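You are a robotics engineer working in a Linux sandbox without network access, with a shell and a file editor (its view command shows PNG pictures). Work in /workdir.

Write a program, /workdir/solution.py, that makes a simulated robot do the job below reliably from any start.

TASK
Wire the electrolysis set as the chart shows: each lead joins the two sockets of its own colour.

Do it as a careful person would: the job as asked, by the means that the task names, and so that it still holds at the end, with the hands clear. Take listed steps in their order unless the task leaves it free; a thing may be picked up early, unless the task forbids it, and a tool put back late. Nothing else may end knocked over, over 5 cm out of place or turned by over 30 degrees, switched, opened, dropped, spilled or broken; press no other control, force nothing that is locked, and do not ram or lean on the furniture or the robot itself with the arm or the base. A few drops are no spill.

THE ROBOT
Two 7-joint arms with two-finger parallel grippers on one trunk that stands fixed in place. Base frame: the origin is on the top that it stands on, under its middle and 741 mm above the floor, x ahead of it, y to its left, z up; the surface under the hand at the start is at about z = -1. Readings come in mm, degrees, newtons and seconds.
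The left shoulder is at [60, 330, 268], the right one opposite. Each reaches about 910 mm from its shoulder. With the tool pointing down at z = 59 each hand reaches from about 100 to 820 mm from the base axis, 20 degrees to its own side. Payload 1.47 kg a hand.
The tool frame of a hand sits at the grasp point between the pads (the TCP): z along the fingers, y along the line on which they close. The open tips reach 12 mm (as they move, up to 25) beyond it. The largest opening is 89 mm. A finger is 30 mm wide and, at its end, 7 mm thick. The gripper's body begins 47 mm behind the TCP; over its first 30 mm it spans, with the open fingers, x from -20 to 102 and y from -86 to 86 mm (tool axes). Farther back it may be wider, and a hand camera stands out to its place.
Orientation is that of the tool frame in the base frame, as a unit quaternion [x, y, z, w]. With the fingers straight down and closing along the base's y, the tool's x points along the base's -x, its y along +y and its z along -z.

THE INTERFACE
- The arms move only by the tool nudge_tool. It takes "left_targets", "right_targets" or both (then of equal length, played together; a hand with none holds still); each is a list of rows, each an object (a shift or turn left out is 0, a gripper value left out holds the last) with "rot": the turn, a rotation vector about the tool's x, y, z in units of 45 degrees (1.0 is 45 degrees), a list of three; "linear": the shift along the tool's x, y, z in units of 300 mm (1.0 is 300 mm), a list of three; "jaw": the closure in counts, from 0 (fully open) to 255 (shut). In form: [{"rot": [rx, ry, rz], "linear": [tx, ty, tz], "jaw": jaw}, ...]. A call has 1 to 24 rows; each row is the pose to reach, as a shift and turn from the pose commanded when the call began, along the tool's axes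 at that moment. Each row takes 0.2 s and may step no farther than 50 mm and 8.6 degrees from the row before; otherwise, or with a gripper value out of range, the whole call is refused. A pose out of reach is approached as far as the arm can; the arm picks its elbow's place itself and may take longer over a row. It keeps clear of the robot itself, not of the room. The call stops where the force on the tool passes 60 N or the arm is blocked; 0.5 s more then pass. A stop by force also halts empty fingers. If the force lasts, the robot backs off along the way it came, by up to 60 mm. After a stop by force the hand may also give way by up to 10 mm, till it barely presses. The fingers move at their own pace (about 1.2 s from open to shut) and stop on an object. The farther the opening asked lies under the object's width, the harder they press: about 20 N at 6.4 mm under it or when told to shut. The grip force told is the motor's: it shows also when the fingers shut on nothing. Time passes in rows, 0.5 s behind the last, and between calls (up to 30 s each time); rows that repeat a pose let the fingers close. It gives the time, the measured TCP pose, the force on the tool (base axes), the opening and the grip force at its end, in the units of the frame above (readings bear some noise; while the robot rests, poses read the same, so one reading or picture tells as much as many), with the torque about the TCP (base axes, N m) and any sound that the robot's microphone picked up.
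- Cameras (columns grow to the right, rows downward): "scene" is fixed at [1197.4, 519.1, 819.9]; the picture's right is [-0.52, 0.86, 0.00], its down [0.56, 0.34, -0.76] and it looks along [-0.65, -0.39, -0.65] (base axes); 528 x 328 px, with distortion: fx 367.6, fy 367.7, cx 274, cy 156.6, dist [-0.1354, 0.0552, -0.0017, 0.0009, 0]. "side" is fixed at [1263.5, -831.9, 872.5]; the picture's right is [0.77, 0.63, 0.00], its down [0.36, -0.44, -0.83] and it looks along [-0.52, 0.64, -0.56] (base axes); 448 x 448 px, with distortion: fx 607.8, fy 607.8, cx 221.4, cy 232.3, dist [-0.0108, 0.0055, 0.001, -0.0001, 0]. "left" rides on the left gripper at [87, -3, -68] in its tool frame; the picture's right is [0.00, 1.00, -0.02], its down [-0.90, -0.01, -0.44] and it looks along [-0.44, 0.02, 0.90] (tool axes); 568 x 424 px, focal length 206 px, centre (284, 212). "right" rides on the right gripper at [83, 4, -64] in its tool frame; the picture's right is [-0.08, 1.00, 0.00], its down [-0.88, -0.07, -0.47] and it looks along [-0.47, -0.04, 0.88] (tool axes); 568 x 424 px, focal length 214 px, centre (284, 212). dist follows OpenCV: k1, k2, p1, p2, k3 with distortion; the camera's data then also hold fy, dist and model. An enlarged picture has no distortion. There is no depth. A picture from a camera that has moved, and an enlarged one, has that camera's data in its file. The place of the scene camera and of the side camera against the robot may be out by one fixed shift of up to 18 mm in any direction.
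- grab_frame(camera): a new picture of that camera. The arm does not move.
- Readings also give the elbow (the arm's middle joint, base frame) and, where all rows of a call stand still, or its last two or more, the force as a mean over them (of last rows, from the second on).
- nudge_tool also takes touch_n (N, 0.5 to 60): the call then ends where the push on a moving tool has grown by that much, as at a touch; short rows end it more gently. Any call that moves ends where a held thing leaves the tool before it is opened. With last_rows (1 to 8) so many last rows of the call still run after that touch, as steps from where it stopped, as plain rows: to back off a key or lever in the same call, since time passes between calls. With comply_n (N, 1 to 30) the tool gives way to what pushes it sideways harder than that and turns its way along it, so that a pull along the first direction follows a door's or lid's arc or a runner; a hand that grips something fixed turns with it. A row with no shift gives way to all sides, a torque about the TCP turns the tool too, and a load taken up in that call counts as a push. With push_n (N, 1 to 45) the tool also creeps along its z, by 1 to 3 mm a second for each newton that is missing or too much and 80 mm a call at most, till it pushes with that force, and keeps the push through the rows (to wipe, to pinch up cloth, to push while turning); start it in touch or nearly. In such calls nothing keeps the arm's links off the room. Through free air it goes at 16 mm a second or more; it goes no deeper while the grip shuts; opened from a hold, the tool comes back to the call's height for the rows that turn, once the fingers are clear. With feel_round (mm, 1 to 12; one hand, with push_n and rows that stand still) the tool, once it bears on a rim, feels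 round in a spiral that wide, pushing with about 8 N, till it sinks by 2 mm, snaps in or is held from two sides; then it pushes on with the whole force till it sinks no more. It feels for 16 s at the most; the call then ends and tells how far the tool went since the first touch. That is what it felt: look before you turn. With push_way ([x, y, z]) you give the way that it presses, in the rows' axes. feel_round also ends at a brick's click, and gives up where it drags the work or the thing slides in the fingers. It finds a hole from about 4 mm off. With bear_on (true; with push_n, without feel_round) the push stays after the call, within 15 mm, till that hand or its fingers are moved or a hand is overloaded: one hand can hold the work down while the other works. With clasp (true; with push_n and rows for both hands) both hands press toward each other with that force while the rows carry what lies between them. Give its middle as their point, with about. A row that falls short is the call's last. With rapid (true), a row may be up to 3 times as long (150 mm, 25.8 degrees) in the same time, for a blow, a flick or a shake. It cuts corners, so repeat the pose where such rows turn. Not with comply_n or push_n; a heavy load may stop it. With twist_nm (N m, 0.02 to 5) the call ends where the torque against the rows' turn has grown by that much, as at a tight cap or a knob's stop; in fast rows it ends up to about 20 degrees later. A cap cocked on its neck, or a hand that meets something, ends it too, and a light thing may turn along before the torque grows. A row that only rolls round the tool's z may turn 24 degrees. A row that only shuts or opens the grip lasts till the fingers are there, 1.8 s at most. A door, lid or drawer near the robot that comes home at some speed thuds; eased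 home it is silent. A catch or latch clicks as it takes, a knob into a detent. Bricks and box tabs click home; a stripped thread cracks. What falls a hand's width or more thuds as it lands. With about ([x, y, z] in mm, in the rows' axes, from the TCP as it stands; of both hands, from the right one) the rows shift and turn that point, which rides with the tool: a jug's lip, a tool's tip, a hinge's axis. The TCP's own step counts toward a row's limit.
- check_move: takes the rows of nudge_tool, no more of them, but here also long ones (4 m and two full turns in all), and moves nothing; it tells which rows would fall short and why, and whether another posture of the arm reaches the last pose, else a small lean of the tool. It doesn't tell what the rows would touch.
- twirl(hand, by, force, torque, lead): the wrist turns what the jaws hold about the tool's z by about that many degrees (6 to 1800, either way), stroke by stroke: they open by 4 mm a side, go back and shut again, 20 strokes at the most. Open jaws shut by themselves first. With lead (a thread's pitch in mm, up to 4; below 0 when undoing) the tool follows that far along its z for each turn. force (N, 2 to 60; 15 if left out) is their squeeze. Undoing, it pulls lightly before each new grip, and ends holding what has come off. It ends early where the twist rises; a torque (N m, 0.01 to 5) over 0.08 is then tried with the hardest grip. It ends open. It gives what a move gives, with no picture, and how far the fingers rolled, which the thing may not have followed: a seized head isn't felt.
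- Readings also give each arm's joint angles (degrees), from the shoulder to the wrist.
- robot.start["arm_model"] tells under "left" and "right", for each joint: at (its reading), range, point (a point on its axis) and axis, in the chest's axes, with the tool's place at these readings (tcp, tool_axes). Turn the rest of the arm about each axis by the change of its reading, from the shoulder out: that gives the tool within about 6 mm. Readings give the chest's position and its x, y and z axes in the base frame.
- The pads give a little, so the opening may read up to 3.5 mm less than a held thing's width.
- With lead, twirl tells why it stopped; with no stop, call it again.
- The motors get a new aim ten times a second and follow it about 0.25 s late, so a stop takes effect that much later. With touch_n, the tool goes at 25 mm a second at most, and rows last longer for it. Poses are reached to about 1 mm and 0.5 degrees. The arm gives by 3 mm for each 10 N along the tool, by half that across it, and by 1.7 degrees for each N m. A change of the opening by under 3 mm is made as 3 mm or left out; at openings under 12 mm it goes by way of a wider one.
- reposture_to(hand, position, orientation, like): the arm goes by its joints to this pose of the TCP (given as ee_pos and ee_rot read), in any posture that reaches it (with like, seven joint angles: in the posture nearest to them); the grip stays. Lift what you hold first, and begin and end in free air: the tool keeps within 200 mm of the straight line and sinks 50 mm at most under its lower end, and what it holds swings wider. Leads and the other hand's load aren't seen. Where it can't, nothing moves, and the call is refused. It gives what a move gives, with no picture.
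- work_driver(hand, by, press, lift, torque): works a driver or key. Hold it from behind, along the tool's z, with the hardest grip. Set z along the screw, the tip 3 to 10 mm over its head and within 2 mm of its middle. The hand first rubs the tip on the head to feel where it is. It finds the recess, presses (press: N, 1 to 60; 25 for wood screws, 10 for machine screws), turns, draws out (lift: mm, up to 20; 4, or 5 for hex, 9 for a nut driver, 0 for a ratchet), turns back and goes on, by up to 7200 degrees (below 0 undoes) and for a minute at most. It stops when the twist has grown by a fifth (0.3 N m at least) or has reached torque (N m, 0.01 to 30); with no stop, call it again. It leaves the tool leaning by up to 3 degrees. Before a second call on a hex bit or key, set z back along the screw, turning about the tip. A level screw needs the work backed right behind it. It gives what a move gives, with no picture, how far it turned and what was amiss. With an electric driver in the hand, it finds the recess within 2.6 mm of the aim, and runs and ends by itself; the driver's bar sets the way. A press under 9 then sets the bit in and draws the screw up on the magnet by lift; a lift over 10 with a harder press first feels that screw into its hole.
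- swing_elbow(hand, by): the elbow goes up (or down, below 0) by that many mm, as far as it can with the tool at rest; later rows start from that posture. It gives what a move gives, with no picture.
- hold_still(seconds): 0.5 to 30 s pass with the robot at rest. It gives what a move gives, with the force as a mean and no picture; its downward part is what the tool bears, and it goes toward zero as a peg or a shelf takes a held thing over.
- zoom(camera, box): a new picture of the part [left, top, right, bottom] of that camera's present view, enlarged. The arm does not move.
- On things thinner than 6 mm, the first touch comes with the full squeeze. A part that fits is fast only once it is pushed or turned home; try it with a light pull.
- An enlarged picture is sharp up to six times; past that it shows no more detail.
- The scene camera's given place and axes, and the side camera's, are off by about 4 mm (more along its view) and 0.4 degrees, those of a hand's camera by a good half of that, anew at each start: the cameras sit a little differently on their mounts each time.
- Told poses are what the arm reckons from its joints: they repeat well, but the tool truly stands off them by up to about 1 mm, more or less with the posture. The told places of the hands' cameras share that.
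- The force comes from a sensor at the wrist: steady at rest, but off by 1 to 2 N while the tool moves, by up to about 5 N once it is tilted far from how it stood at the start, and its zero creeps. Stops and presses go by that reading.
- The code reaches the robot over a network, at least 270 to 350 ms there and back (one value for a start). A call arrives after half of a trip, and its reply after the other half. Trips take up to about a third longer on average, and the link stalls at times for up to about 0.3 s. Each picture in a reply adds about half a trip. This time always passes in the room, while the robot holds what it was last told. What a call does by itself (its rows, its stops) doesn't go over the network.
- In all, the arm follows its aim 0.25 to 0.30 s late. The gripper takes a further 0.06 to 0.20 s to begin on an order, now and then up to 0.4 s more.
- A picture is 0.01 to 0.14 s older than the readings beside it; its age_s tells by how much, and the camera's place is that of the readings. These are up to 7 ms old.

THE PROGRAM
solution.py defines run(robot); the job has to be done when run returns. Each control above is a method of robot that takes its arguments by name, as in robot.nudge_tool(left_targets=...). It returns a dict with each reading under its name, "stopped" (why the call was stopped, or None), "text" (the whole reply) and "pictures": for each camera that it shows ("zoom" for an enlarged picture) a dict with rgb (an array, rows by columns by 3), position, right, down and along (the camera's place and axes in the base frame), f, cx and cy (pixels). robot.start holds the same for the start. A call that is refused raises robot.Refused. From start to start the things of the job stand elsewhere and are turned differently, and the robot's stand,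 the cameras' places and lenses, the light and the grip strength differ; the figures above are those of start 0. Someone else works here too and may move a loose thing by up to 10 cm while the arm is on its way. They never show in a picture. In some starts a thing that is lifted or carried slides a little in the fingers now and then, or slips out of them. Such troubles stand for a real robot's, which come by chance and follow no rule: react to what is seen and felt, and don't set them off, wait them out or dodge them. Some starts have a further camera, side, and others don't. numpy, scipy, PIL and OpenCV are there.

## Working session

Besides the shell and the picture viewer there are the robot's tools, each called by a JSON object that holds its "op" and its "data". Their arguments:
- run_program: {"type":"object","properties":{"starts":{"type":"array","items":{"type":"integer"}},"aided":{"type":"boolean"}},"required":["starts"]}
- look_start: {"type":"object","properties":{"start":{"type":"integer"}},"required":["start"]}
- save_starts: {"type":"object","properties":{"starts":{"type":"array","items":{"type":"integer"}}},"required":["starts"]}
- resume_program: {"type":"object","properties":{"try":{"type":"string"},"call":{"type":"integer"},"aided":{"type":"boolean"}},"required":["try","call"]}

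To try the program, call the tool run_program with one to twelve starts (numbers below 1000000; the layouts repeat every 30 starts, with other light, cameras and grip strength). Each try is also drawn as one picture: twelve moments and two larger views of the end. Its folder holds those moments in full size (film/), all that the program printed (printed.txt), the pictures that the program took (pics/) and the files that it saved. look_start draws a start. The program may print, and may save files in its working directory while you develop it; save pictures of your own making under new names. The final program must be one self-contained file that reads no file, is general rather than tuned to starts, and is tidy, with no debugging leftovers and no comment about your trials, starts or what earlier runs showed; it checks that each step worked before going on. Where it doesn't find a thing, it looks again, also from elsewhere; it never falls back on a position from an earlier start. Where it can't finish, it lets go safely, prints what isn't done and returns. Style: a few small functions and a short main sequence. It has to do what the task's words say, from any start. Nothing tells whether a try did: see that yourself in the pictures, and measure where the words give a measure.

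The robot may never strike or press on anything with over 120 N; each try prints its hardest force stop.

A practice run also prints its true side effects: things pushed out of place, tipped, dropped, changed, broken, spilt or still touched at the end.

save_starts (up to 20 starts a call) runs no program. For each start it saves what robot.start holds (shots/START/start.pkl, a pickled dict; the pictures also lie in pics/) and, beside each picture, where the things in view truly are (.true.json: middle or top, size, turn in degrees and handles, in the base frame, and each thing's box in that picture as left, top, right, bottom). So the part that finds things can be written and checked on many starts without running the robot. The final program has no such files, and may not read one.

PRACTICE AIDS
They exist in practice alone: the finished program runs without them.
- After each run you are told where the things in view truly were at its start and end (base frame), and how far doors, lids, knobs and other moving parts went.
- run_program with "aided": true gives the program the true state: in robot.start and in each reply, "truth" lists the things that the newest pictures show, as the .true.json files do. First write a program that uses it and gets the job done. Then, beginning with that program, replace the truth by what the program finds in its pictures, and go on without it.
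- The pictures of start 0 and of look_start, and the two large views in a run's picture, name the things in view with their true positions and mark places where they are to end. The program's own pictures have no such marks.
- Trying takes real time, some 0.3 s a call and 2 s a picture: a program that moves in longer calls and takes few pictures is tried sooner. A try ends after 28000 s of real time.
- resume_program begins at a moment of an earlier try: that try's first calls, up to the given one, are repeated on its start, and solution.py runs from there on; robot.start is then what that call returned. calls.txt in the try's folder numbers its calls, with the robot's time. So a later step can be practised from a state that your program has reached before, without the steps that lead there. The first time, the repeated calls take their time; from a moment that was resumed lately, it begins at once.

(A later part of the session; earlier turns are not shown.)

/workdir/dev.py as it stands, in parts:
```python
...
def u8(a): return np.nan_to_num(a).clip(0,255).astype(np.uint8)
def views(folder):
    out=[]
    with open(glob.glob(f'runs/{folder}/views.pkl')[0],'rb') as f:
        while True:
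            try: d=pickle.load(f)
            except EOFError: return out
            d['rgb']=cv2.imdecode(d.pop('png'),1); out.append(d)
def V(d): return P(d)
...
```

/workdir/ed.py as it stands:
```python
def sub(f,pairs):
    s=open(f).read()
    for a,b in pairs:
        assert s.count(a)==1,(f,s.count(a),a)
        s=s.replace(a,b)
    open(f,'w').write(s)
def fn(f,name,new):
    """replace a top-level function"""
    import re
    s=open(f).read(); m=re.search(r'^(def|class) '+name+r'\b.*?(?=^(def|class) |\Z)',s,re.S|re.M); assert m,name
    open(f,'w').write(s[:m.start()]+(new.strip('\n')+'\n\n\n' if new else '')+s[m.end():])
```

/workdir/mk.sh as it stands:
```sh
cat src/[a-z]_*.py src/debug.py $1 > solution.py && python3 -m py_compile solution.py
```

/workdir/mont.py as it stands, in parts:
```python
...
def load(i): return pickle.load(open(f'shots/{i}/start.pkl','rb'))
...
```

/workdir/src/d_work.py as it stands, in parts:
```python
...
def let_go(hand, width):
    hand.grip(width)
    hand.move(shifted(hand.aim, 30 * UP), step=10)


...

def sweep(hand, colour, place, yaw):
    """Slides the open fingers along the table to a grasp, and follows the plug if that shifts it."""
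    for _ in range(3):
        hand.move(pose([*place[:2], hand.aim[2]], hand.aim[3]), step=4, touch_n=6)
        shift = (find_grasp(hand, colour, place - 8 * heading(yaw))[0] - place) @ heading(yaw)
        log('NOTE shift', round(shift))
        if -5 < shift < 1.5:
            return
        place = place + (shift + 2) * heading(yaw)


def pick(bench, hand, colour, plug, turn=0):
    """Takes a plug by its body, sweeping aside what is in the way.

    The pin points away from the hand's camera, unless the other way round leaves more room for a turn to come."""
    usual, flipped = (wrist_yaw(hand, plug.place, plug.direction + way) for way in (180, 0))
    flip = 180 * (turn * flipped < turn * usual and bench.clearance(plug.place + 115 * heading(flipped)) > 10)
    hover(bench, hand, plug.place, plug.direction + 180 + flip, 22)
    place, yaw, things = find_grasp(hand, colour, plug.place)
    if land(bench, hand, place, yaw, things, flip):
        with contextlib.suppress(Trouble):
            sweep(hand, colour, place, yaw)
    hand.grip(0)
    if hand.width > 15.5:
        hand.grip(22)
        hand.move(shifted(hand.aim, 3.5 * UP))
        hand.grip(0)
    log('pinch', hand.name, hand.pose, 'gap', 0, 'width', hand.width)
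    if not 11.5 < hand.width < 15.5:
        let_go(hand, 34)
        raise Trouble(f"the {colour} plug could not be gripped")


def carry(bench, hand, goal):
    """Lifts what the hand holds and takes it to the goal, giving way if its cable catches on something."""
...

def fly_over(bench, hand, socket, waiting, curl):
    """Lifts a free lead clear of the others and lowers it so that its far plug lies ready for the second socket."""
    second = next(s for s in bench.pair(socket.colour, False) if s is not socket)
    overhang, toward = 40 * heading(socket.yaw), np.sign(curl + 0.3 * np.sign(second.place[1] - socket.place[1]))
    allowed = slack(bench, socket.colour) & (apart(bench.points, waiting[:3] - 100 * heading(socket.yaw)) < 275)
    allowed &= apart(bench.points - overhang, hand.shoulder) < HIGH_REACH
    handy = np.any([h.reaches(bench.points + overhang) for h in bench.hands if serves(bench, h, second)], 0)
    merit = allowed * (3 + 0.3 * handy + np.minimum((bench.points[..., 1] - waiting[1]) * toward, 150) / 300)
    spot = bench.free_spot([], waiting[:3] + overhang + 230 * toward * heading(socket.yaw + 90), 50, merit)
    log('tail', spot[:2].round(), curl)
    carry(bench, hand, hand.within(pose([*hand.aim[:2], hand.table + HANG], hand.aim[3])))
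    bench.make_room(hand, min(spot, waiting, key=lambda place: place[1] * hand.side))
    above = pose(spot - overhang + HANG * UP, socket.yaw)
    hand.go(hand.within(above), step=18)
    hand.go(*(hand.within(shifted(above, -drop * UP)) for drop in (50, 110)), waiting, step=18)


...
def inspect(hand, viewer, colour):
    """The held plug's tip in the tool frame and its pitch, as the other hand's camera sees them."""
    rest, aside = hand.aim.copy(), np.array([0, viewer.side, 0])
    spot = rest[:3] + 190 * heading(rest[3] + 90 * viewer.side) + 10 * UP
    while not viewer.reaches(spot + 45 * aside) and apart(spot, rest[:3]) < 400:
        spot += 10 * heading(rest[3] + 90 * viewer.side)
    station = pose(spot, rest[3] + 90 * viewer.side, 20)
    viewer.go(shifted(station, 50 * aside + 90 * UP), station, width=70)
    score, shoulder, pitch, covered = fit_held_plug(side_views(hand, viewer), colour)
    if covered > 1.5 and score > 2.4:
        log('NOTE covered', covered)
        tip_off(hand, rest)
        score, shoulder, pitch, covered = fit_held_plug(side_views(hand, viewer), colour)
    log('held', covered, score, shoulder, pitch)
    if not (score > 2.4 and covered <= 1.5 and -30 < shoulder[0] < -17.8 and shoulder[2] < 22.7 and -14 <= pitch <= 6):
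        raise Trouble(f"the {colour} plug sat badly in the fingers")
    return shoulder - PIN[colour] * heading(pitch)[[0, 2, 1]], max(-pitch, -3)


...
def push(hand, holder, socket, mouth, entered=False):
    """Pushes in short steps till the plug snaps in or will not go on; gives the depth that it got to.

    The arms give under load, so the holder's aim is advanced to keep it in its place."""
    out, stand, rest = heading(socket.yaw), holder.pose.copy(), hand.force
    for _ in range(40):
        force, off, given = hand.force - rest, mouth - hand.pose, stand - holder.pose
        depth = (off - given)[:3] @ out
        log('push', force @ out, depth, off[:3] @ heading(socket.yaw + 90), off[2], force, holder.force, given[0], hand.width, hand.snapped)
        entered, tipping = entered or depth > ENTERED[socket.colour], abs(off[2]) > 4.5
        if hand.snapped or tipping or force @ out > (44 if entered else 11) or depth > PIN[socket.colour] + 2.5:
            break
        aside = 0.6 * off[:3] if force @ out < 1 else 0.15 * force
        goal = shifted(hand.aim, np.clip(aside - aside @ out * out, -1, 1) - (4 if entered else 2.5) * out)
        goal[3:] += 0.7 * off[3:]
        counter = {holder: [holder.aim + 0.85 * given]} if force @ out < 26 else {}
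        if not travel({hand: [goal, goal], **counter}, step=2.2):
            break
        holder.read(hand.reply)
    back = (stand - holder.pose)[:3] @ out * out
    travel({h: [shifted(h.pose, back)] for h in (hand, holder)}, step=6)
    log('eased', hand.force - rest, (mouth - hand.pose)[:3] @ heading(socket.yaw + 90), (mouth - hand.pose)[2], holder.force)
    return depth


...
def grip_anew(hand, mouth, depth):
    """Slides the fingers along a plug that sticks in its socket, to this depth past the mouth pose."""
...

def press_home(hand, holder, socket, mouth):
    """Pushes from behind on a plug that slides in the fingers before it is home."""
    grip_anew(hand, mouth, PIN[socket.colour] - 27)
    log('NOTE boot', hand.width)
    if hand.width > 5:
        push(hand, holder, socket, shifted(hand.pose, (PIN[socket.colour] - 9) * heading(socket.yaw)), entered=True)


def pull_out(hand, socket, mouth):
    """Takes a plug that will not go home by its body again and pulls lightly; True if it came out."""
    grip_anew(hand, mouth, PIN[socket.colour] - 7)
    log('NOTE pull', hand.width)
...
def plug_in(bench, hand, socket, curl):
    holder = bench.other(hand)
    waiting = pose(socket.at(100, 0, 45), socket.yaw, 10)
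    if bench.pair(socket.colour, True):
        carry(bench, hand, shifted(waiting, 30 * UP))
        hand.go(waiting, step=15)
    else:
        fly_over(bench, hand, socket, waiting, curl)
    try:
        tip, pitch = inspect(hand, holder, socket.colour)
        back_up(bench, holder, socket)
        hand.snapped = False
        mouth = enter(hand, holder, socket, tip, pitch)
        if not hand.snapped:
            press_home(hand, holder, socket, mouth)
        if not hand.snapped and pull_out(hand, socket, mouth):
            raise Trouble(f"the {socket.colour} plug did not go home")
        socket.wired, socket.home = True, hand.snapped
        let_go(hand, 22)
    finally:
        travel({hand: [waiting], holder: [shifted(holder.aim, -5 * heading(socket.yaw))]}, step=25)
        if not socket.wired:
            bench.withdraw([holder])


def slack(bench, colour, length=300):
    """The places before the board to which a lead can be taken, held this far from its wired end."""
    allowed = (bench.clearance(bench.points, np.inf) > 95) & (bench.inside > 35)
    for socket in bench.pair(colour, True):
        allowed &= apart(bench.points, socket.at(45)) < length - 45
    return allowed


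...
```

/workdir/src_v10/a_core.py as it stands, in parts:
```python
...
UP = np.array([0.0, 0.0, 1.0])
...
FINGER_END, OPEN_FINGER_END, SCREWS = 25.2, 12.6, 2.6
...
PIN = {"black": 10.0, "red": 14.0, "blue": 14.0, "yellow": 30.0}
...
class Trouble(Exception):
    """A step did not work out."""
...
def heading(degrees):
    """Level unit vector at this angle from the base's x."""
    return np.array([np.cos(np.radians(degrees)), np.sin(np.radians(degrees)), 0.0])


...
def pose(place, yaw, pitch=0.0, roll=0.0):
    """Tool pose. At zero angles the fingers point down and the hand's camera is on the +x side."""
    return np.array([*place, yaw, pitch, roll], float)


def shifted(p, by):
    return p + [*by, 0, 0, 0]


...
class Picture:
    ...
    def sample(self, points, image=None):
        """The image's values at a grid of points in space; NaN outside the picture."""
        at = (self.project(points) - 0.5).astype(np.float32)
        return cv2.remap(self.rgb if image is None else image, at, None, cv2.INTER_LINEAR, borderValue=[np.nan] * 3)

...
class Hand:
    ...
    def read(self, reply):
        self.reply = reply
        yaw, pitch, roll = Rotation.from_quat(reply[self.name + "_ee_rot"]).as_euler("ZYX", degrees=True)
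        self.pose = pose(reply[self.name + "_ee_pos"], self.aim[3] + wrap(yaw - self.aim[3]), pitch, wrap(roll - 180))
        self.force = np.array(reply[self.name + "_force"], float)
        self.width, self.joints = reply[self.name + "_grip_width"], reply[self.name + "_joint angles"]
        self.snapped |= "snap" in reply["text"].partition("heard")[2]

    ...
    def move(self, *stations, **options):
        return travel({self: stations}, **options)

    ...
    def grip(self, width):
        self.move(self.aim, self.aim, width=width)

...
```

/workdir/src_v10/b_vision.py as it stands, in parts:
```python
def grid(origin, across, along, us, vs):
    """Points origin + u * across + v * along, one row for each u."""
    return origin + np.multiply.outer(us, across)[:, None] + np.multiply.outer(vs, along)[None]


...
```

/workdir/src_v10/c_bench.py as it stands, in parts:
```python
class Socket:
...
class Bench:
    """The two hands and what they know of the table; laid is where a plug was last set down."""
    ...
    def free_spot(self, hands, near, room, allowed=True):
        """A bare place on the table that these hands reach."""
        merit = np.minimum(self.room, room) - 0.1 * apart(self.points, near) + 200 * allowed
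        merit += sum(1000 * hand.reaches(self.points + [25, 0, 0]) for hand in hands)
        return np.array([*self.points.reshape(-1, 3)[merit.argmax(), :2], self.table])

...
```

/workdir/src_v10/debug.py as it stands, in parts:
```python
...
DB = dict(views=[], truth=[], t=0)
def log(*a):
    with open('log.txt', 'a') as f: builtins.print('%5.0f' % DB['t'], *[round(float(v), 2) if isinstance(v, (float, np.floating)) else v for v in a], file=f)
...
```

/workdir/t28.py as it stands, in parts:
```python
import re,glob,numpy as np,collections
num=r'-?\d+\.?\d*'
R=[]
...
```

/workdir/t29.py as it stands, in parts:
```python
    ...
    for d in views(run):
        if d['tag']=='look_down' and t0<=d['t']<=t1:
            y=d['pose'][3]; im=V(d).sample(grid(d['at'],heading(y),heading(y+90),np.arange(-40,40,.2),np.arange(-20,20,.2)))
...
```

View /workdir/v/g.jpg

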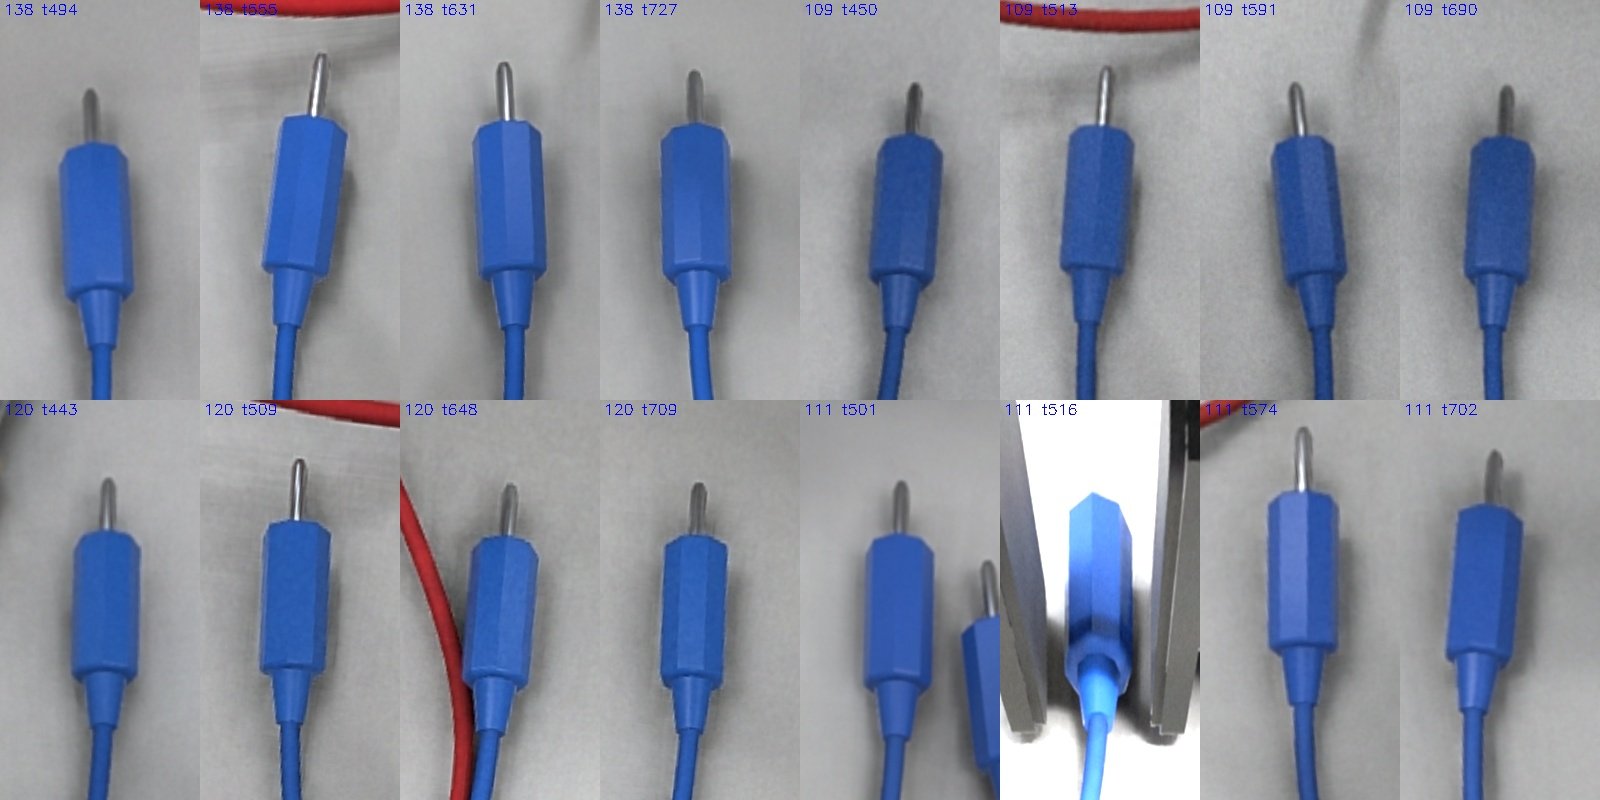

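```bash
cd /workdir && python3 -c "
import json,glob
d=json.load(open(sorted(glob.glob('shots/0/pics/*scene*.true.json'))[0]))
for t in (d if isinstance(d,list) else d.get('things',d)): print(str(t)[:230])
" | head -30; python3 sm.py -a '038_start121' '038_start119' | cut -c1-220
```

```text
{'name': 'red lead', 'centre': [619.0, 371.0, 4.0], 'corners': [[613.0, 433.0, 3.0], [572.0, 413.0, 4.0], [635.0, 290.0, 6.0], [672.0, 307.0, 6.0]], 'top_z': 7.0, 'box': [314, 233, 371, 259]}
{'name': 'red plug', 'centre': [682.0, 286.0, 6.0], 'size': [13.0, 13.0, 50.0], 'yaw': -153.0, 'tilt': 90, 'foot_top_z': [-1.0, 13.0], 'box': [295, 246, 314, 252]}
{'name': 'red plug', 'centre': [645.0, 269.0, 6.0], 'size': [13.0, 13.0, 50.0], 'yaw': 22.0, 'tilt': 90, 'foot_top_z': [-2.0, 13.0], 'box': [296, 233, 314, 239]}
{'name': 'yellow lead', 'centre': [618.0, -232.0, 2.0], 'corners': [[641.0, -172.0, 1.0], [598.0, -171.0, 1.0], [579.0, -314.0, 6.0], [653.0, -314.0, 6.0]], 'top_z': 6.0, 'box': [147, 151, 192, 179]}
{'name': 'yellow plug', 'centre': [657.0, -344.0, 6.0], 'size': [13.0, 13.0, 66.0], 'yaw': -43.0, 'tilt': 90, 'foot_top_z': [-1.0, 13.0], 'box': [132, 158, 148, 166]}
{'name': 'yellow plug', 'centre': [571.0, -344.0, 6.0], 'size': [13.0, 13.0, 66.0], 'yaw': -141.0, 'tilt': 90, 'foot_top_z': [-1.0, 13.0], 'box': [153, 143, 163, 153]}
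{'name': 'blue lead', 'centre': [486.0, -237.0, 3.0], 'corners': [[519.0, -183.0, 1.0], [465.0, -178.0, 2.0], [449.0, -340.0, 6.0], [534.0, -294.0, 6.0]], 'top_z': 6.0, 'box': [176, 130, 215, 157]}
{'name': 'blue plug', 'centre': [536.0, -317.0, 6.0], 'size': [13.0, 13.0, 50.0], 'yaw': -173.0, 'tilt': 90, 'foot_top_z': [-2.0, 13.0], 'box': [165, 142, 177, 147]}
{'name': 'blue plug', 'centre': [444.0, -362.0, 6.0], 'size': [13.0, 13.0, 50.0], 'yaw': -15.0, 'tilt': 90, 'foot_top_z': [-2.0, 13.0], 'box': [175, 124, 183, 131]}
{'name': 'black lead', 'centre': [579.0, 361.0, 2.0], 'corners': [[601.0, 422.0, 1.0], [562.0, 425.0, 1.0], [555.0, 281.0, 6.0], [595.0, 279.0, 6.0]], 'top_z': 6.0, 'box': [317, 215, 372, 250]}
{'name': 'black plug', 'centre': [594.0, 258.0, 6.0], 'size': [13.0, 13.0, 46.0], 'yaw': -52.0, 'tilt': 90, 'foot_top_z': [-1.0, 13.0], 'box': [303, 217, 317, 227]}
{'name': 'black plug', 'centre': [554.0, 260.0, 6.0], 'size': [13.0, 13.0, 46.0], 'yaw': -54.0, 'tilt': 90, 'foot_top_z': [-1.0, 13.0], 'box': [310, 208, 325, 217]}
{'name': 'hand electrode', 'centre': [423.0, 239.0, 46.0], 'size': [72.0, 94.0, 78.0], 'yaw': 84.0, 'tilt': 0, 'foot_top_z': [7.0, 84.0], 'box': [312, 156, 349, 194]}
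{'name': 'battery block', 'centre': [390.0, -88.0, 40.0], 'size': [72.0, 94.0, 67.0], 'yaw': 84.0, 'tilt': 0, 'foot_top_z': [7.0, 73.0], 'box': [230, 118, 264, 152]}
{'name': 'needle dock', 'centre': [434.0, 346.0, 68.0], 'size': [72.0, 94.0, 123.0], 'yaw': 84.0, 'tilt': 0, 'foot_top_z': [7.0, 130.0], 'box': [343, 163, 380, 211]}
{'name': 'foot switch', 'centre': [380.0, -194.0, 40.0], 'size': [72.0, 94.0, 67.0], 'yaw': 84.0, 'tilt': 0, 'foot_top_z': [7.0, 74.0], 'box': [208, 110, 240, 141]}
== 038_start121 24 steps
58 bla l1 (609,241) relay [land 0 4] gap0 w14
116 bla r1 (570,-104) gap0 w14 held(-21,20,-6) P(12mm,18N,S) e(4.3,-0.4)
213 bla r2 (579,15) gap0 w13 held(-22,20,1) P(12mm,17N,S) e(1.1,-0.2)
292 red l7 (608,175) gap0 w13 held(-20,20,-1) P(15mm,15N,S) e(-0.2,0.4)
392 red l4 (635,89) gap0 w14 held(-21,20,0) P(15mm,18N,S) e(-1.7,0.2)
478 blu r5 (611,-381) relay gap0 w13
537 blu l5 (604,70) gap0 w13 held(-20,18,6) P(15mm,33N,S) e(-2.0,-0.6)
639 blu l6 (609,185) gap0 w13 [>> left [611. 178. 78. -84. 0. 0.] touch] [>> left [638. 177. 67. -30. 0. -0.] left the tool] [T: a lead caught on something or slipped out of the fingers]
681 DRAW blu l (629,82) gap0 w3
712 blu l6 (625,144) [land 0 4] gap0 w13 held(-19,24,0) [T: the blue plug sat badly in the fingers]
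771 DRAW blu l (630,108) gap0 w0 [T: the blue cable could not be gripped]
791 blu l6 (624,155) [land 0 4] gap0 w13 held(-20,24,0) [T: the blue plug sat badly in the fingers]
846 DRAW blu l (630,109) gap0 w3
876 blu l6 (636,191) [T: the blue plug was not in its place]
892 blu l6 (622,168) [land 0 4] gap0 w14 held(-20,24,1) [T: the blue plug sat badly in the fingers]
947 yel r3 (656,-334) gap0 w13 held(-22,20,0) P(31mm,13N,S) e(0.7,0.4)
1050 yel r0 (624,-209) gap0 w13 held(-22,20,0) P(31mm,18N,S) e(-0.6,0.3) [plugged 1.0 1.0 1.0 1.0 1.0 1.0 0.1 1.0]
1140 blu l6 (620,165) [land 0 4] gap0 w14 held(-19,24,0) [T: the blue plug sat badly in the fingers]
1196 DRAW blu l (631,120) gap0 w0 [T: the blue cable could not be gripped]
1216 blu l6 (618,169) [land 0 4] gap0 w14 [>> left [615. 165. 109. -55. 3. 0.] touch] [>> left [627. 169. 81. -47. 1. 0.] left the tool] [T: a lead caught on something or slipped out of the fingers]
1254 DRAW blu l (628,124) gap0 w0 [T: the blue cable could not be gripped]
1274 blu l6 (616,168) [land 0 4] gap0 w14 [>> left [614. 163. 110. -56. 2. 0.] touch] [>> left [625. 186. 77. -33. 1. 0.] touch] [>> left [616. 164. 77. -59. 1. 0.] touch] [T: a lead caught on something or slipped out of
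1317 DRAW blu l (624,105) gap0 w0 [T: the blue cable could not be gripped]
1336 blu l6 (639,134) gap0 w13 held(-20,20,1) P(14mm,12N,S) e(-0.8,0.8)
== 038_start119 11 steps
58 bla l2 (548,286) gap0 w14 held(-22,20,0) P(12mm,17N,S) e(0.9,0.4)
159 bla r1 (531,-76) gap0 w14 held(-23,20,0) P(10mm,9N,S) e(-0.1,0.2)
234 red l7 (675,245) gap0 w14 held(-23,16,8) [T: the red plug sat badly in the fingers]
306 red l7 (579,344) gap0 w14 held(-22,20,-3) P(15mm,9N,S) e(0.1,0.4)
404 red l4 (582,129) gap0 w14 held(-22,20,0) P(16mm,9N,S) e(-0.2,-0.1)
480 blu r5 (561,-275) relay gap0 w13
541 blu l5 (562,130) gap0 w14 held(-21,16,10) [T: the blue plug sat badly in the fingers]
616 blu l5 (590,165) gap0 w14 held(-21,19,1) P(18mm,11N,S) e(-1.1,0.2)
713 blu l6 (598,254) [land 0 4] gap0 w14 held(-22,22,1) P(17mm,17N,S) e(-0.3,-0.3)
797 yel r3 (571,-331) gap0 w14 held(-22,20,0) P(31mm,10N,S) e(0.7,-0.1)
904 yel r0 (584,-160) gap0 w14 held(-21,20,0) P(32mm,9N,S) e(0.2,0.0)
```

```bash
cd /workdir && ls runs/038_start120 runs/038_start120/film; python3 sm.py -a '037_*' '034_*'| grep -A1 " relay" | cut -c1-100 | grep -v "^--"
```

```text
runs/038_start120:
calls.txt
film
film.png
joints.txt
log.txt
pics
printed.txt
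solution.py
views.pkl

runs/038_start120/film:
00_0s.png
01_43s.png
02_72s.png
03_127s.png
04_161s.png
05_229s.png
06_296s.png
07_410s.png
08_533s.png
09_731s.png
10_855s.png
11_993s.png
450 blu r5 (584,-295) relay gap0 w13
492 blu l5 (598,74) gap0 w13 held(-21,19,3) P(15mm,16N,S) e(-0.5,0.4)
425 blu r5 (481,-380) relay [land 0 13 land -24 0 shift 9 shift 9 shift 10] gap0 w13
490 blu l5 (579,108) gap0 w13 held(-22,20,-1) P(16mm,21N,S) e(-1.1,0.4)
415 blu r5 (536,-315) relay gap0 w13
464 blu l6 (569,88) gap0 w13 held(-21,20,-9) P(14mm,15N,S) e(-0.6,0.2)
59 bla l2 (572,246) relay [land 0 4] gap0 w14
103 bla r1 (609,-86) gap0 w13 [>> heard: thud, thud] held(-22,20,1) P(12mm,20N,S) e(1.7,-0.1)
329 blu r5 (609,-382) relay gap0 w13
381 blu l6 (609,66) gap0 w13 held(-23,20,1) P(14mm,19N,S) e(-1.0,0.8)
132 bla l2 (595,178) relay [land 0 3] gap0 w13
173 bla r1 (581,-101) gap0 w13 held(-22,20,0) P(10mm,12N,S) e(1.0,0.2)
423 blu r5 (645,-238) relay gap0 w13
471 blu l6 (571,76) gap0 w14 held(-22,20,0) P(14mm,11N,S) e(-0.1,-0.1)
490 blu r5 (528,-352) relay gap0 w13
538 blu l5 (586,86) gap0 w13 held(-20,20,-1) P(14mm,11N,S) e(-0.4,0.7)
218 bla l2 (532,239) relay gap0 w13
259 bla r1 (614,-54) gap0 w13 held(-22,20,2) P(10mm,5N,S) e(1.2,-0.1)
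600 blu r5 (675,-589) relay gap0 w13
659 blu l6 (610,59) gap0 w13 held(-21,18,5) P(14mm,14N,S) e(-1.1,-0.5)
477 blu r5 (584,-314) relay gap0 w13
526 blu l6 (526,151) gap0 w13 held(-20,20,-9) P(14mm,11N,S) e(0.2,0.3)
667 blu r5 (559,-290) relay gap0 w13
718 blu l6 (584,100) gap0 w13 held(-22,20,0) P(14mm,12N,S) e(-0.6,0.3)
420 blu r5 (581,-322) relay gap0 w13
470 blu l5 (578,41) gap0 w13 held(-20,14,14) [T: the blue plug sat badly in the fingers]
```

```bash
cd /workdir && cat ed.py /tmp/x_resume.py; grep -n "" runs/038_start120/calls.txt | awk -F: '$1>1' | grep -n "zoom" | awk '{print}' | sed -n 45,56p | cut -c1-150
```

```text
def sub(f,pairs):
    s=open(f).read()
    for a,b in pairs:
        assert s.count(a)==1,(f,s.count(a),a)
        s=s.replace(a,b)
    open(f,'w').write(s)
def fn(f,name,new):
    """replace a top-level function"""
    import re
    s=open(f).read(); m=re.search(r'^(def|class) '+name+r'\b.*?(?=^(def|class) |\Z)',s,re.S|re.M); assert m,name
    open(f,'w').write(s[:m.start()]+(new.strip('\n')+'\n\n\n' if new else '')+s[m.end():])


def _find(self, x):
    row, yaw = [(433,-280),(434,-173),(435,-81),(434,-34),(435,14),(435,61),(437,154),(438,260)], -0.6
    self.sockets = [Socket(c, np.array([*p, self.table + 42.5]), yaw) for c, p in zip('yellow black black yellow red blue blue red'.split(), row)]
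    for i, s in enumerate(self.sockets): s.wired = s.home = i != 0 and (i != 3 or self.hands[0].robot.start['time_s'] > 600)
    log('sockets', *[f'{s.colour[:3]}{s.place[:2].round()}' for s in self.sockets])
Bench.find_sockets = _find
STEPS = 4
203:204:204 437.2 s zoom
204:205:205 437.8 s zoom
206:207:207 443.5 s zoom
223:224:224 499.1 s zoom
224:225:225 499.8 s zoom
226:227:227 503.7 s zoom
228:229:229 505.8 s zoom
230:231:231 509.2 s zoom
240:241:241 549.1 s zoom
242:243:243 550.9 s zoom
244:245:245 552.6 s zoom
250:251:251 570.8 s zoom
```

```bash
cd /workdir && python3 - <<'E'
from ed import *
f='src/d_work.py'
sub(f,[('''    if not (score > 2.4 and covered <= 1.5 and -30 < shoulder[0] < -17.8 and shoulder[2] < 22.7 and -14 <= pitch <= 6):
        raise Trouble(f"the {colour} plug sat badly in the fingers")
    return shoulder - PIN[colour] * heading(pitch)[[0, 2, 1]], max(-pitch, -3)
''','''    lean = np.clip(-pitch, max(-7, 1.7 * (shoulder[0] + 17)), 13)
    if score < 2.4 or covered > 1.5 or abs(pitch + lean) > 1.5 or shoulder[2] > 22.7 or not -30 < shoulder[0] < -17.8:
        raise Trouble(f"the {colour} plug sat badly in the fingers")
    return shoulder - PIN[colour] * heading(pitch)[[0, 2, 1]], lean
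'''),
('''    """The held plug's tip in the tool frame and its pitch, as the other hand's camera sees them."""''',
 '''    """The held plug's tip in the tool frame and the tool's pitch that makes it level, seen by the other hand."""'''),
('''        aside = 0.6 * off[:3] if force @ out < 1 else 0.15 * force
        goal = shifted(hand.aim, np.clip(aside - aside @ out * out, -1, 1) - (4 if entered else 2.5) * out)
''','''        aside = 0.6 * off[:3] if force @ out < 1 else 0.15 * force
        goal = shifted(hand.aim, np.clip(aside - aside @ out * out, -1, 1) - (4 if entered else 2.5) * out)
        goal[2] += 0.5 * min(0, off[2] + 1)
''')])
fn(f,'press_home','''
def press_home(hand, holder, socket, mouth):
    """Pushes on a plug that jammed or slid in the fingers before it was home: from behind, and with a new grip."""
    for back in (27, 9, 27):
        if not hand.snapped:
            grip_anew(hand, mouth, PIN[socket.colour] - back)
            log('NOTE boot', hand.width)
            start = shifted(hand.pose, (PIN[socket.colour] - 9) * heading(socket.yaw))
            if hand.width > 5:
                push(hand, holder, socket, start, entered=True)
''')
sub(f,[('''        if not hand.snapped:
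            press_home(hand, holder, socket, mouth)
''','''        press_home(hand, holder, socket, mouth)
''')])
E
grep sockets runs/038_start120/log.txt runs/038_start111/log.txt; grep " socket " runs/038_start120/log.txt | head -3
```

```text
runs/038_start120/log.txt:   43 view 4 find_sockets left
runs/038_start120/log.txt:   43 view 5 find_sockets right
runs/038_start120/log.txt:   50 view 6 find_sockets left
runs/038_start120/log.txt:   50 view 7 find_sockets right
runs/038_start120/log.txt:   50 sockets yel[ 429. -199.] bla[439. -92.] bla[448.   3.] yel[453.  49.] red[457.  95.] blu[462. 141.] blu[471. 235.] red[482. 341.]
runs/038_start111/log.txt:   42 view 4 find_sockets left
runs/038_start111/log.txt:   42 view 5 find_sockets right
runs/038_start111/log.txt:   49 view 6 find_sockets left
runs/038_start111/log.txt:   49 view 7 find_sockets right
runs/038_start111/log.txt:   49 sockets yel[ 455. -333.] bla[ 465. -228.] bla[ 475. -139.] yel[480. -91.] red[484. -43.] blu[489.   5.] blu[497.  92.] red[509. 198.]
   67 socket [446.7   2.4  40. ] -5.81 11.17 0 0.83 -0.5
  172 socket [439.3 -92.4  41.1] -5.69 11.13 0 0.81 0.83
  250 socket [480.4 341.   40. ] -5.87 11.16 0 0.53 -0.57
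```

```bash
cd /workdir && cat > /tmp/x_resume.py <<'E'


def _find(self, x):
    row, yaw = [(429,-199),(439,-92),(448,3),(453,49),(457,95),(462,141),(471,235),(482,341)], -5.8
    self.sockets = [Socket(c, np.array([*p, self.table + 42]), yaw) for c, p in zip('yellow black black yellow red blue blue red'.split(), row)]
    for i, s in enumerate(self.sockets): s.wired = s.home = i not in (5, 6)
    log('sockets', *[f'{s.colour[:3]}{s.place[:2].round()}' for s in self.sockets])
Bench.find_sockets = _find
def review(bench): pass
STEPS = 1
E
sh mk.sh /tmp/x_resume.py; sed -n 222,225p runs/038_start120/calls.txt
```

```text
222 495.1 s nudge_tool
223 498.8 s nudge_tool
224 499.1 s zoom
225 499.8 s zoom
```

{"op": "resume_program", "data": {"try": "038_start120", "call": 223}}

```text
start 120: the program ran to its end; ended at 713 s after 94 calls; force stops 0; side effects: none; picture: runs/039_start120/film.png
truly, at the start (base frame, mm): red lead middle [619.0, 371.0, 4.0]; red plug middle [682.0, 286.0, 6.0], turned -153.0 degrees; red plug middle [645.0, 269.0, 6.0], turned 22.0 degrees; yellow lead middle [618.0, -232.0, 2.0]; yellow plug middle [657.0, -344.0, 6.0], turned -40.0 degrees; yellow plug middle [571.0, -344.0, 6.0], turned -155.0 degrees; blue lead middle [487.0, -238.0, 3.0]; blue plug middle [538.0, -322.0, 6.0], turned -170.0 degrees; blue plug middle [445.0, -359.0, 6.0], turned -16.0 degrees; black lead middle [579.0, 361.0, 2.0]; black plug middle [594.0, 258.0, 6.0], turned -52.0 degrees; black plug middle [554.0, 260.0, 6.0], turned -54.0 degrees; battery block middle [390.0, -88.0, 40.0], turned 84.0 degrees; hand electrode middle [423.0, 239.0, 46.0], turned 84.0 degrees; needle dock middle [434.0, 346.0, 68.0], turned 84.0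 degrees; foot switch middle [380.0, -194.0, 40.0], turned 84.0 degrees
truly, at the end (base frame, mm): red lead middle [555.0, 215.0, 19.0]; red plug middle [459.0, 102.0, 41.0], turned 95.0 degrees; red plug middle [493.0, 341.0, 41.0], turned -98.0 degrees; yellow lead middle [618.0, -232.0, 2.0]; yellow plug middle [657.0, -344.0, 6.0], turned -40.0 degrees; yellow plug middle [571.0, -344.0, 6.0], turned -155.0 degrees; blue lead middle [603.0, 186.0, 11.0]; blue plug middle [627.0, 338.0, 7.0], turned -45.0 degrees; blue plug middle [461.0, 148.0, 41.0], turned 81.0 degrees; black lead middle [550.0, -51.0, 19.0]; black plug middle [448.0, -94.0, 41.0], turned 100.0 degrees; black plug middle [457.0, 9.0, 41.0], turned -157.0 degrees; electrolysis unit middle [399.0, 81.0, 51.0], turned 87.0 degrees; electrolysis board middle [413.0, 76.0, 3.0], turned 84.0 degrees; wiring chart middle [219.0, 79.0, 126.0], turned 83.0 degrees; hand electrode middle [423.0, 240.0, 46.0], turned 84.0 degrees
truly, parts that move: teal mailer right front ear turns from 90 (shut) to 0 (open) degrees: -0 at the start, -0 to -0 on the way, -0 at the end; teal mailer front wall turns from 90 (shut) to 0 (open) degrees: 0 at the start, 0 to 0 on the way, 0 at the end
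Setback: the blue plug sat badly in the fingers
Not plugged home at both ends: blue
```

```bash
cd /workdir && python3 sm.py -a '039_*'; grep -v view runs/039_start120/log.txt | cut -c1-150 | head -40
```

```text
== 039_start120 2 steps
534 blu l5 (542,-124) [land 0 5] gap0 w13 held(-22,24,0) [T: the blue plug sat badly in the fingers]
616 blu l5 (599,150) gap0 w13 held(-23,22,-8) P(15mm,21N,S) e(-2.6,0.7)
  513 calibrated [0.4 2.1 2.7] -2.2
  525 calibrated [-2.  -2.   4.7] -1.1
  530 sockets yel[ 429. -199.] bla[439. -92.] bla[448.   3.] yel[453.  49.] red[457.  95.] blu[462. 141.] blu[471. 235.] red[482. 341.]
  534 plug blue 0.93 [572.5 113.8   5.9] 140.0 clutter 0.0
  534 plug blue 0.85 [ 542.5 -123.8    5.9] -130.0 clutter 0.03
  534 PLAN blue left 5 [ 542.5 -123.8    5.9] True
  541 socket [452.1 146.1  40. ] -4.18 11.17 0 0.39 -0.43
  546 fine 0.89 [ 539.  -125.8    5.9] -136.0
  553 NOTE land 0 5
  555 pinch left [ 546.9 -117.6   28.3   43.7   -0.1    0.1] gap 0 width 13.1
  555 tail [609. 365.] 0.51
  592 held 0.0 3.51 [-22.2   0.   24.2] 0
  612 TROUBLE the blue plug sat badly in the fingers
  616 plug blue 0.9 [598.8 150.    5.9] -170.0 clutter 0.0
  616 plug blue 0.88 [633.8 322.5   5.9] 130.0 clutter 0.0
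  616 PLAN blue left 5 [598.8 150.    5.9] True
  622 socket [451.9 145.9  40.1] -4.01 11.2 0 0.38 -0.28
  626 fine 0.9 [596.8 149.5   5.9] -172.0
  635 pinch left [607.1 151.   24.4   7.7   0.    0. ] gap 0 width 13.1
  635 tail [599. 378.] 0.51
  669 held 0.0 3.44 [-23.2   0.   21.5] -8
  684 backed 8.75 -0.13 [-0.7 -0.1  1. ]
  686 hole [ 0.  -0.2  0.6] 0.25
  688 push 0.0 -2.83 -0.23 0.84 [0. 0. 0.] [-0.7 -0.1  1. ] 0.0 13.1 False
  690 push -0.1 -1.05 0.2 -0.36 [-0.1  0.  -0.1] [-0.6 -0.1  0.7] 0.0 13.1 False
  691 push -0.01 1.78 -0.21 0.04 [0.  0.1 0.1] [-0.5  0.   0.7] 0.0 13.1 False
  693 push 1.48 3.46 0.21 0.04 [ 1.5  0.3 -0.6] [-0.6  0.   0.9] 0.0 13.1 False
  694 push 4.55 4.7 -0.29 -0.36 [ 4.5 -0.9 -1.8] [-0.9 -0.1  1. ] 0.2 13.1 False
  696 push 6.21 5.14 -0.88 -0.16 [ 6.2 -0.3 -2.3] [-3.1  0.2  1. ] 1.3 13.1 False
  697 push 9.11 5.94 -0.83 -0.36 [ 9.1 -0.5 -1.8] [-4.6 -1.2  1.7] 1.3 13.1 False
  699 push 7.56 9.04 -0.7 0.14 [ 7.6  0.3 -1.5] [-6.6 -1.7  2.7] 1.5 13.1 False
  700 push 13.02 9.77 -1.0 0.24 [13.  -0.7 -4.4] [-8.5 -2.4  3.8] 2.1 13.1 False
  702 push 16.78 11.01 -1.64 -0.36 [16.8 -0.3 -4.6] [-12.7  -4.2   4.5] 3.2 13.1 False
  704 push 20.93 11.63 -1.89 -0.36 [21.   0.3 -5.6] [-18.4  -7.6   8.8] 3.3 13.1 False
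  705 push 19.43 15.37 -2.38 -0.06 [19.5  0.3 -4.7] [-21.9  -7.5   9.6] 4.0 13.1 True
  706 eased [-5.6  0.7  4.4] -2.56 0.74 [-3.9  0.4  1.4]
```

```bash
cd /workdir && sed -i "s/^    log('sockets'/    self.laid, self.laid_curl = np.array([572., 114, 0]), 1.0\n    log('sockets'/" /tmp/x_resume.py && cat >> /tmp/x_resume.py <<'E'
_choose = choose
def choose(bench, plugs, sockets): return _choose(bench, [p for p in plugs if p.place[1] > 0], sockets)
_push = push
def push(hand, holder, *a, **k):
    d = _push(hand, holder, *a, **k); DB['snap'](hand); return d
E
sh mk.sh /tmp/x_resume.py
```

```text
(no output)
```

{"op": "resume_program", "data": {"try": "038_start120", "call": 223}}

```text
start 120: the program ran to its end; ended at 692 s after 91 calls; force stops 0; side effects: none; picture: runs/040_start120/film.png
truly, at the start (base frame, mm): red lead middle [619.0, 371.0, 4.0]; red plug middle [682.0, 286.0, 6.0], turned -153.0 degrees; red plug middle [645.0, 269.0, 6.0], turned 22.0 degrees; yellow lead middle [618.0, -232.0, 2.0]; yellow plug middle [657.0, -344.0, 6.0], turned -40.0 degrees; yellow plug middle [571.0, -344.0, 6.0], turned -155.0 degrees; blue lead middle [487.0, -238.0, 3.0]; blue plug middle [538.0, -322.0, 6.0], turned -170.0 degrees; blue plug middle [445.0, -359.0, 6.0], turned -16.0 degrees; black lead middle [579.0, 361.0, 2.0]; black plug middle [594.0, 258.0, 6.0], turned -52.0 degrees; black plug middle [554.0, 260.0, 6.0], turned -54.0 degrees; battery block middle [390.0, -88.0, 40.0], turned 84.0 degrees; hand electrode middle [423.0, 239.0, 46.0], turned 84.0 degrees; needle dock middle [434.0, 346.0, 68.0], turned 84.0 degrees; foot switch middle [380.0, -194.0, 40.0], turned 84.0 degrees
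truly, at the end (base frame, mm): red lead middle [555.0, 215.0, 20.0]; red plug middle [459.0, 101.0, 41.0], turned 93.0 degrees; red plug middle [493.0, 341.0, 41.0], turned -98.0 degrees; yellow lead middle [618.0, -232.0, 2.0]; yellow plug middle [657.0, -344.0, 6.0], turned -40.0 degrees; yellow plug middle [571.0, -344.0, 6.0], turned -155.0 degrees; blue lead middle [577.0, 129.0, 13.0]; blue plug middle [461.0, 147.0, 41.0], turned -91.0 degrees; blue plug middle [632.0, 212.0, 6.0], turned 18.0 degrees; black lead middle [550.0, -51.0, 20.0]; black plug middle [448.0, -94.0, 41.0], turned 96.0 degrees; black plug middle [456.0, 9.0, 41.0], turned -152.0 degrees; hand electrode middle [423.0, 240.0, 46.0], turned 84.0 degrees; needle dock middle [434.0, 347.0, 69.0], turned 84.0 degrees; electrolysis board middle [412.0, 76.0, 3.0], turned 84.0 degrees; electrolysis unit middle [399.0, 81.0, 51.0], turned 87.0 degrees
truly, parts that move: teal mailer right front ear turns from 90 (shut) to 0 (open) degrees: -0 at the start, -0 to -0 on the way, -0 at the end; teal mailer front wall turns from 90 (shut) to 0 (open) degrees: 0 at the start, 0 to 0 on the way, 0 at the end
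Setback: the blue plug sat badly in the fingers
Not plugged home at both ends: blue
```

```bash
cd /workdir && python3 sm.py -a '040_*'; grep -v view runs/040_start120/log.txt | grep "held\|tail\|plug blue"| cut -c1-150 | head -40
```

```text
== 040_start120 2 steps
534 blu l5 (572,114) gap0 w13 held(-22,18,7) P(16mm,18N,S) e(-1.7,0.6)
637 blu l6 (598,242) [land 0 4] gap0 w13 held(-22,24,1) [T: the blue plug sat badly in the fingers]
  534 plug blue 0.93 [572.5 113.8   5.9] 140.0 clutter 0.0
  534 plug blue 0.84 [ 542.5 -123.8    5.9] -130.0 clutter 0.04
  553 tail [608. 366.] 1.0
  588 held 0.0 3.44 [-21.8   0.   17.8] 7
  637 plug blue 0.92 [597.5 242.5   5.9] -280.0 clutter 0.1
  673 held 0.0 3.43 [-22.5   0.   24.2] 1
```

```bash
cd /workdir && cat > t30.py <<'E'
from dev import *
import sys,glob,re
num=r'-?\d+\.?\d*'
ims=[]
for f in sorted(sum([glob.glob(f'runs/{p}/log.txt') for p in sys.argv[1:]],[])):
    run=f.split('/')[1]; W=None; L=open(f).read().split('\n')
    for i,l in enumerate(L):
        w=l.split()
        if len(w)<2: continue
        v=[float(x) for x in re.findall(num,l)[1:]]
        if w[1]=='view' and w[3]=='look_down': n=int(v[0])
        if w[1]=='fine': fine=v
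        if w[1:4]==['NOTE','land','0'] and v[1]<6:
            W=W or views(run); d=W[n]; y=fine[4]+180
            at=np.array(fine[1:4])+10.5*heading(y)
            im=V(d).sample(grid(at,heading(y),heading(y+90),np.arange(-55,45,.5),np.arange(-40,40,.5)))
            im=u8(im/np.nanmedian(im)*160)[...,::-1].copy()
            for s in(-1,1): cv2.rectangle(im,(80+s*22,80),(80+s*36,140),(0,200,0),1)
            h=next((x for x in L[i:i+12] if ' held ' in x),'')
            hv=re.findall(num,h); cv2.putText(im,f"{run[1:3]}_{run[9:]} t{d['t']:.0f} {hv[-2] if h else ''}",(3,14),0,.42,(255,0,0),1); ims.append(im)
print(len(ims))
while len(ims)%10: ims.append(0*ims[0])
cv2.imwrite('v/g.jpg',np.vstack([np.hstack(ims[k:k+10]) for k in range(0,len(ims),10)]))
E
python3 t30.py '034_*' '037_*' '038_*' '039_*'
```

```text
46
```

View /workdir/v/g.jpg

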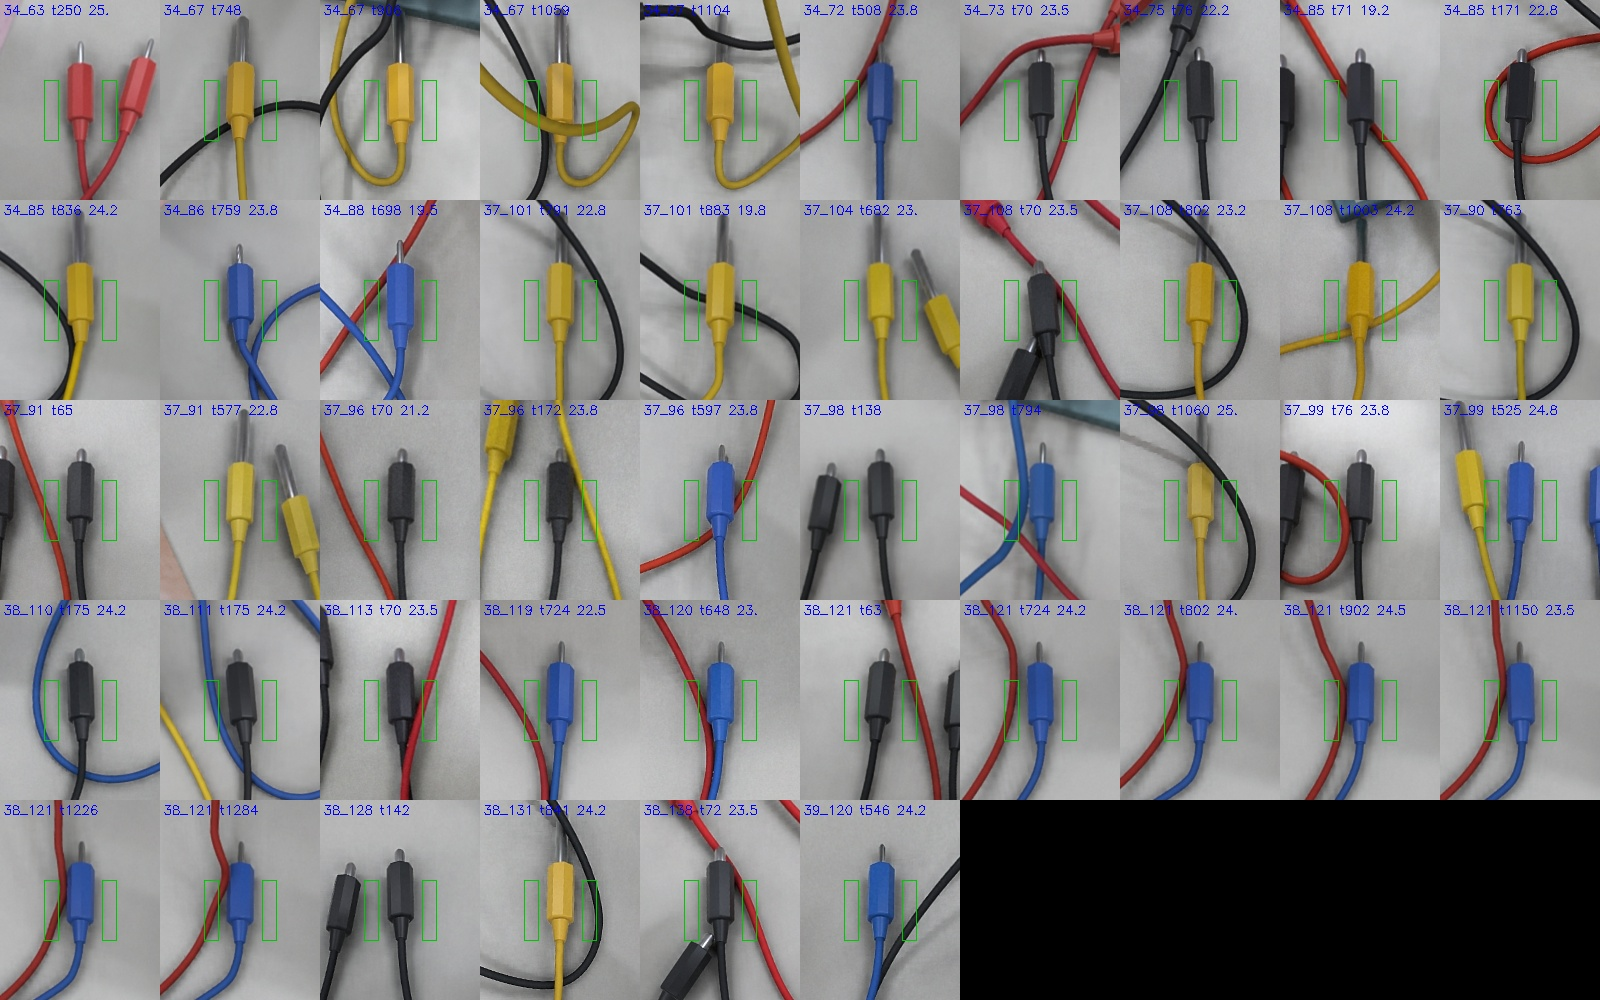

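```bash
cd /workdir && python3 - <<'E'
from ed import *
f='src/d_work.py'
sub(f,[('''            sweep(hand, colour, place, yaw)
    hand.grip(0)
    if hand.width > 15.5:
        hand.grip(22)
        hand.move(shifted(hand.aim, 3.5 * UP))
        hand.grip(0)
    log('pinch', hand.name, hand.pose, 'gap', 0, 'width', hand.width)
    if not 11.5 < hand.width < 15.5:
        let_go(hand, 34)
        raise Trouble(f"the {colour} plug could not be gripped")
''','''            sweep(hand, colour, place, yaw)
    pinch_plug(hand, colour)
'''),
('''def pick(bench''','''def pinch_plug(hand, colour):
    """Shuts the fingers on a plug, a little higher if a cable lies between them too."""
    hand.grip(0)
    if hand.width > 15.5:
        hand.grip(22)
        hand.move(shifted(hand.aim, 3.5 * UP))
        hand.grip(0)
    log('pinch', hand.name, hand.pose, 'gap', 0, 'width', hand.width)
    if not 11.5 < hand.width < 15.5:
        let_go(hand, 34)
        raise Trouble(f"the {colour} plug could not be gripped")


def pick(bench'''),
('''def fly_over(''','''def grip_deeper(bench, hand, colour):
    """Takes a plug that is held by its top only to the bare table and grips it anew there."""
    spot = bench.free_spot([hand], hand.aim[:3], 35, slack(bench, colour)) + 10 * heading(hand.aim[3])
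    station = pose([*spot[:2], hand.table + FINGER_END + 1], hand.aim[3])
    carry(bench, hand, shifted(station, 25 * UP))
    hand.move(shifted(station, 4 * UP), step=4, touch_n=3)
    hand.grip(18)
    hand.move(station, touch_n=3)
    log('NOTE deeper', spot[:2].round())
    pinch_plug(hand, colour)


def fly_over('''),
('''    waiting = pose(socket.at(100, 0, 45), socket.yaw, 10)
''','''    waiting = pose(socket.at(100, 0, 45), socket.yaw, 10)
    if hand.pose[2] > hand.table + FINGER_END + 3.2:
        grip_deeper(bench, hand, socket.colour)
''')])
E
sed -i '/^_push = push/,$d' /tmp/x_resume.py; sh mk.sh /tmp/x_resume.py; cat smoke.py | head -40
```

```text
exec(open('dev.py').read())
import sys
run=sys.argv[1]; W=views(run); b=fake(run,1); used=set(); DB.update(t=0,snap=lambda h:0)
def travel(routes,step=45,width=None,**o):
    for h,s in routes.items():
        h.path(s,step); h.aim=s[-1].copy(); h.pose=s[-1].copy(); h.snapped=True
        if width is not None: h.width=max(width,13)
    return not (o.get('touch_n')==1.8)
def look(h,*a):
    tag=sys._getframe(1).f_code.co_name
    i=next(i for i,d in enumerate(W) if d['tag']==tag and i not in used); used.add(i); return V(W[i])
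_sv=side_views
def side_views(h,v):
    from sv import sides
    _sv(h,v); vs=[s[2] for s in sides([run])[:3]]
    for v in vs: v.eye=v.eye-finger_shift(v,13.3)
    return vs
Hand.look=look
for h in b.hands: del h.look; h.table=b.table; h.force=np.zeros(3); h.width=89
def log(*a):
    if a[0] in('PLAN','DRAW','TROUBLE') or 'NOTE' in a[0]: print(*a)
print(attempt(advance,b,'black',[]),[s.wired for s in b.sockets]); print(attempt(draw_out,b,'red',*loose_lead(b,'red')))
```

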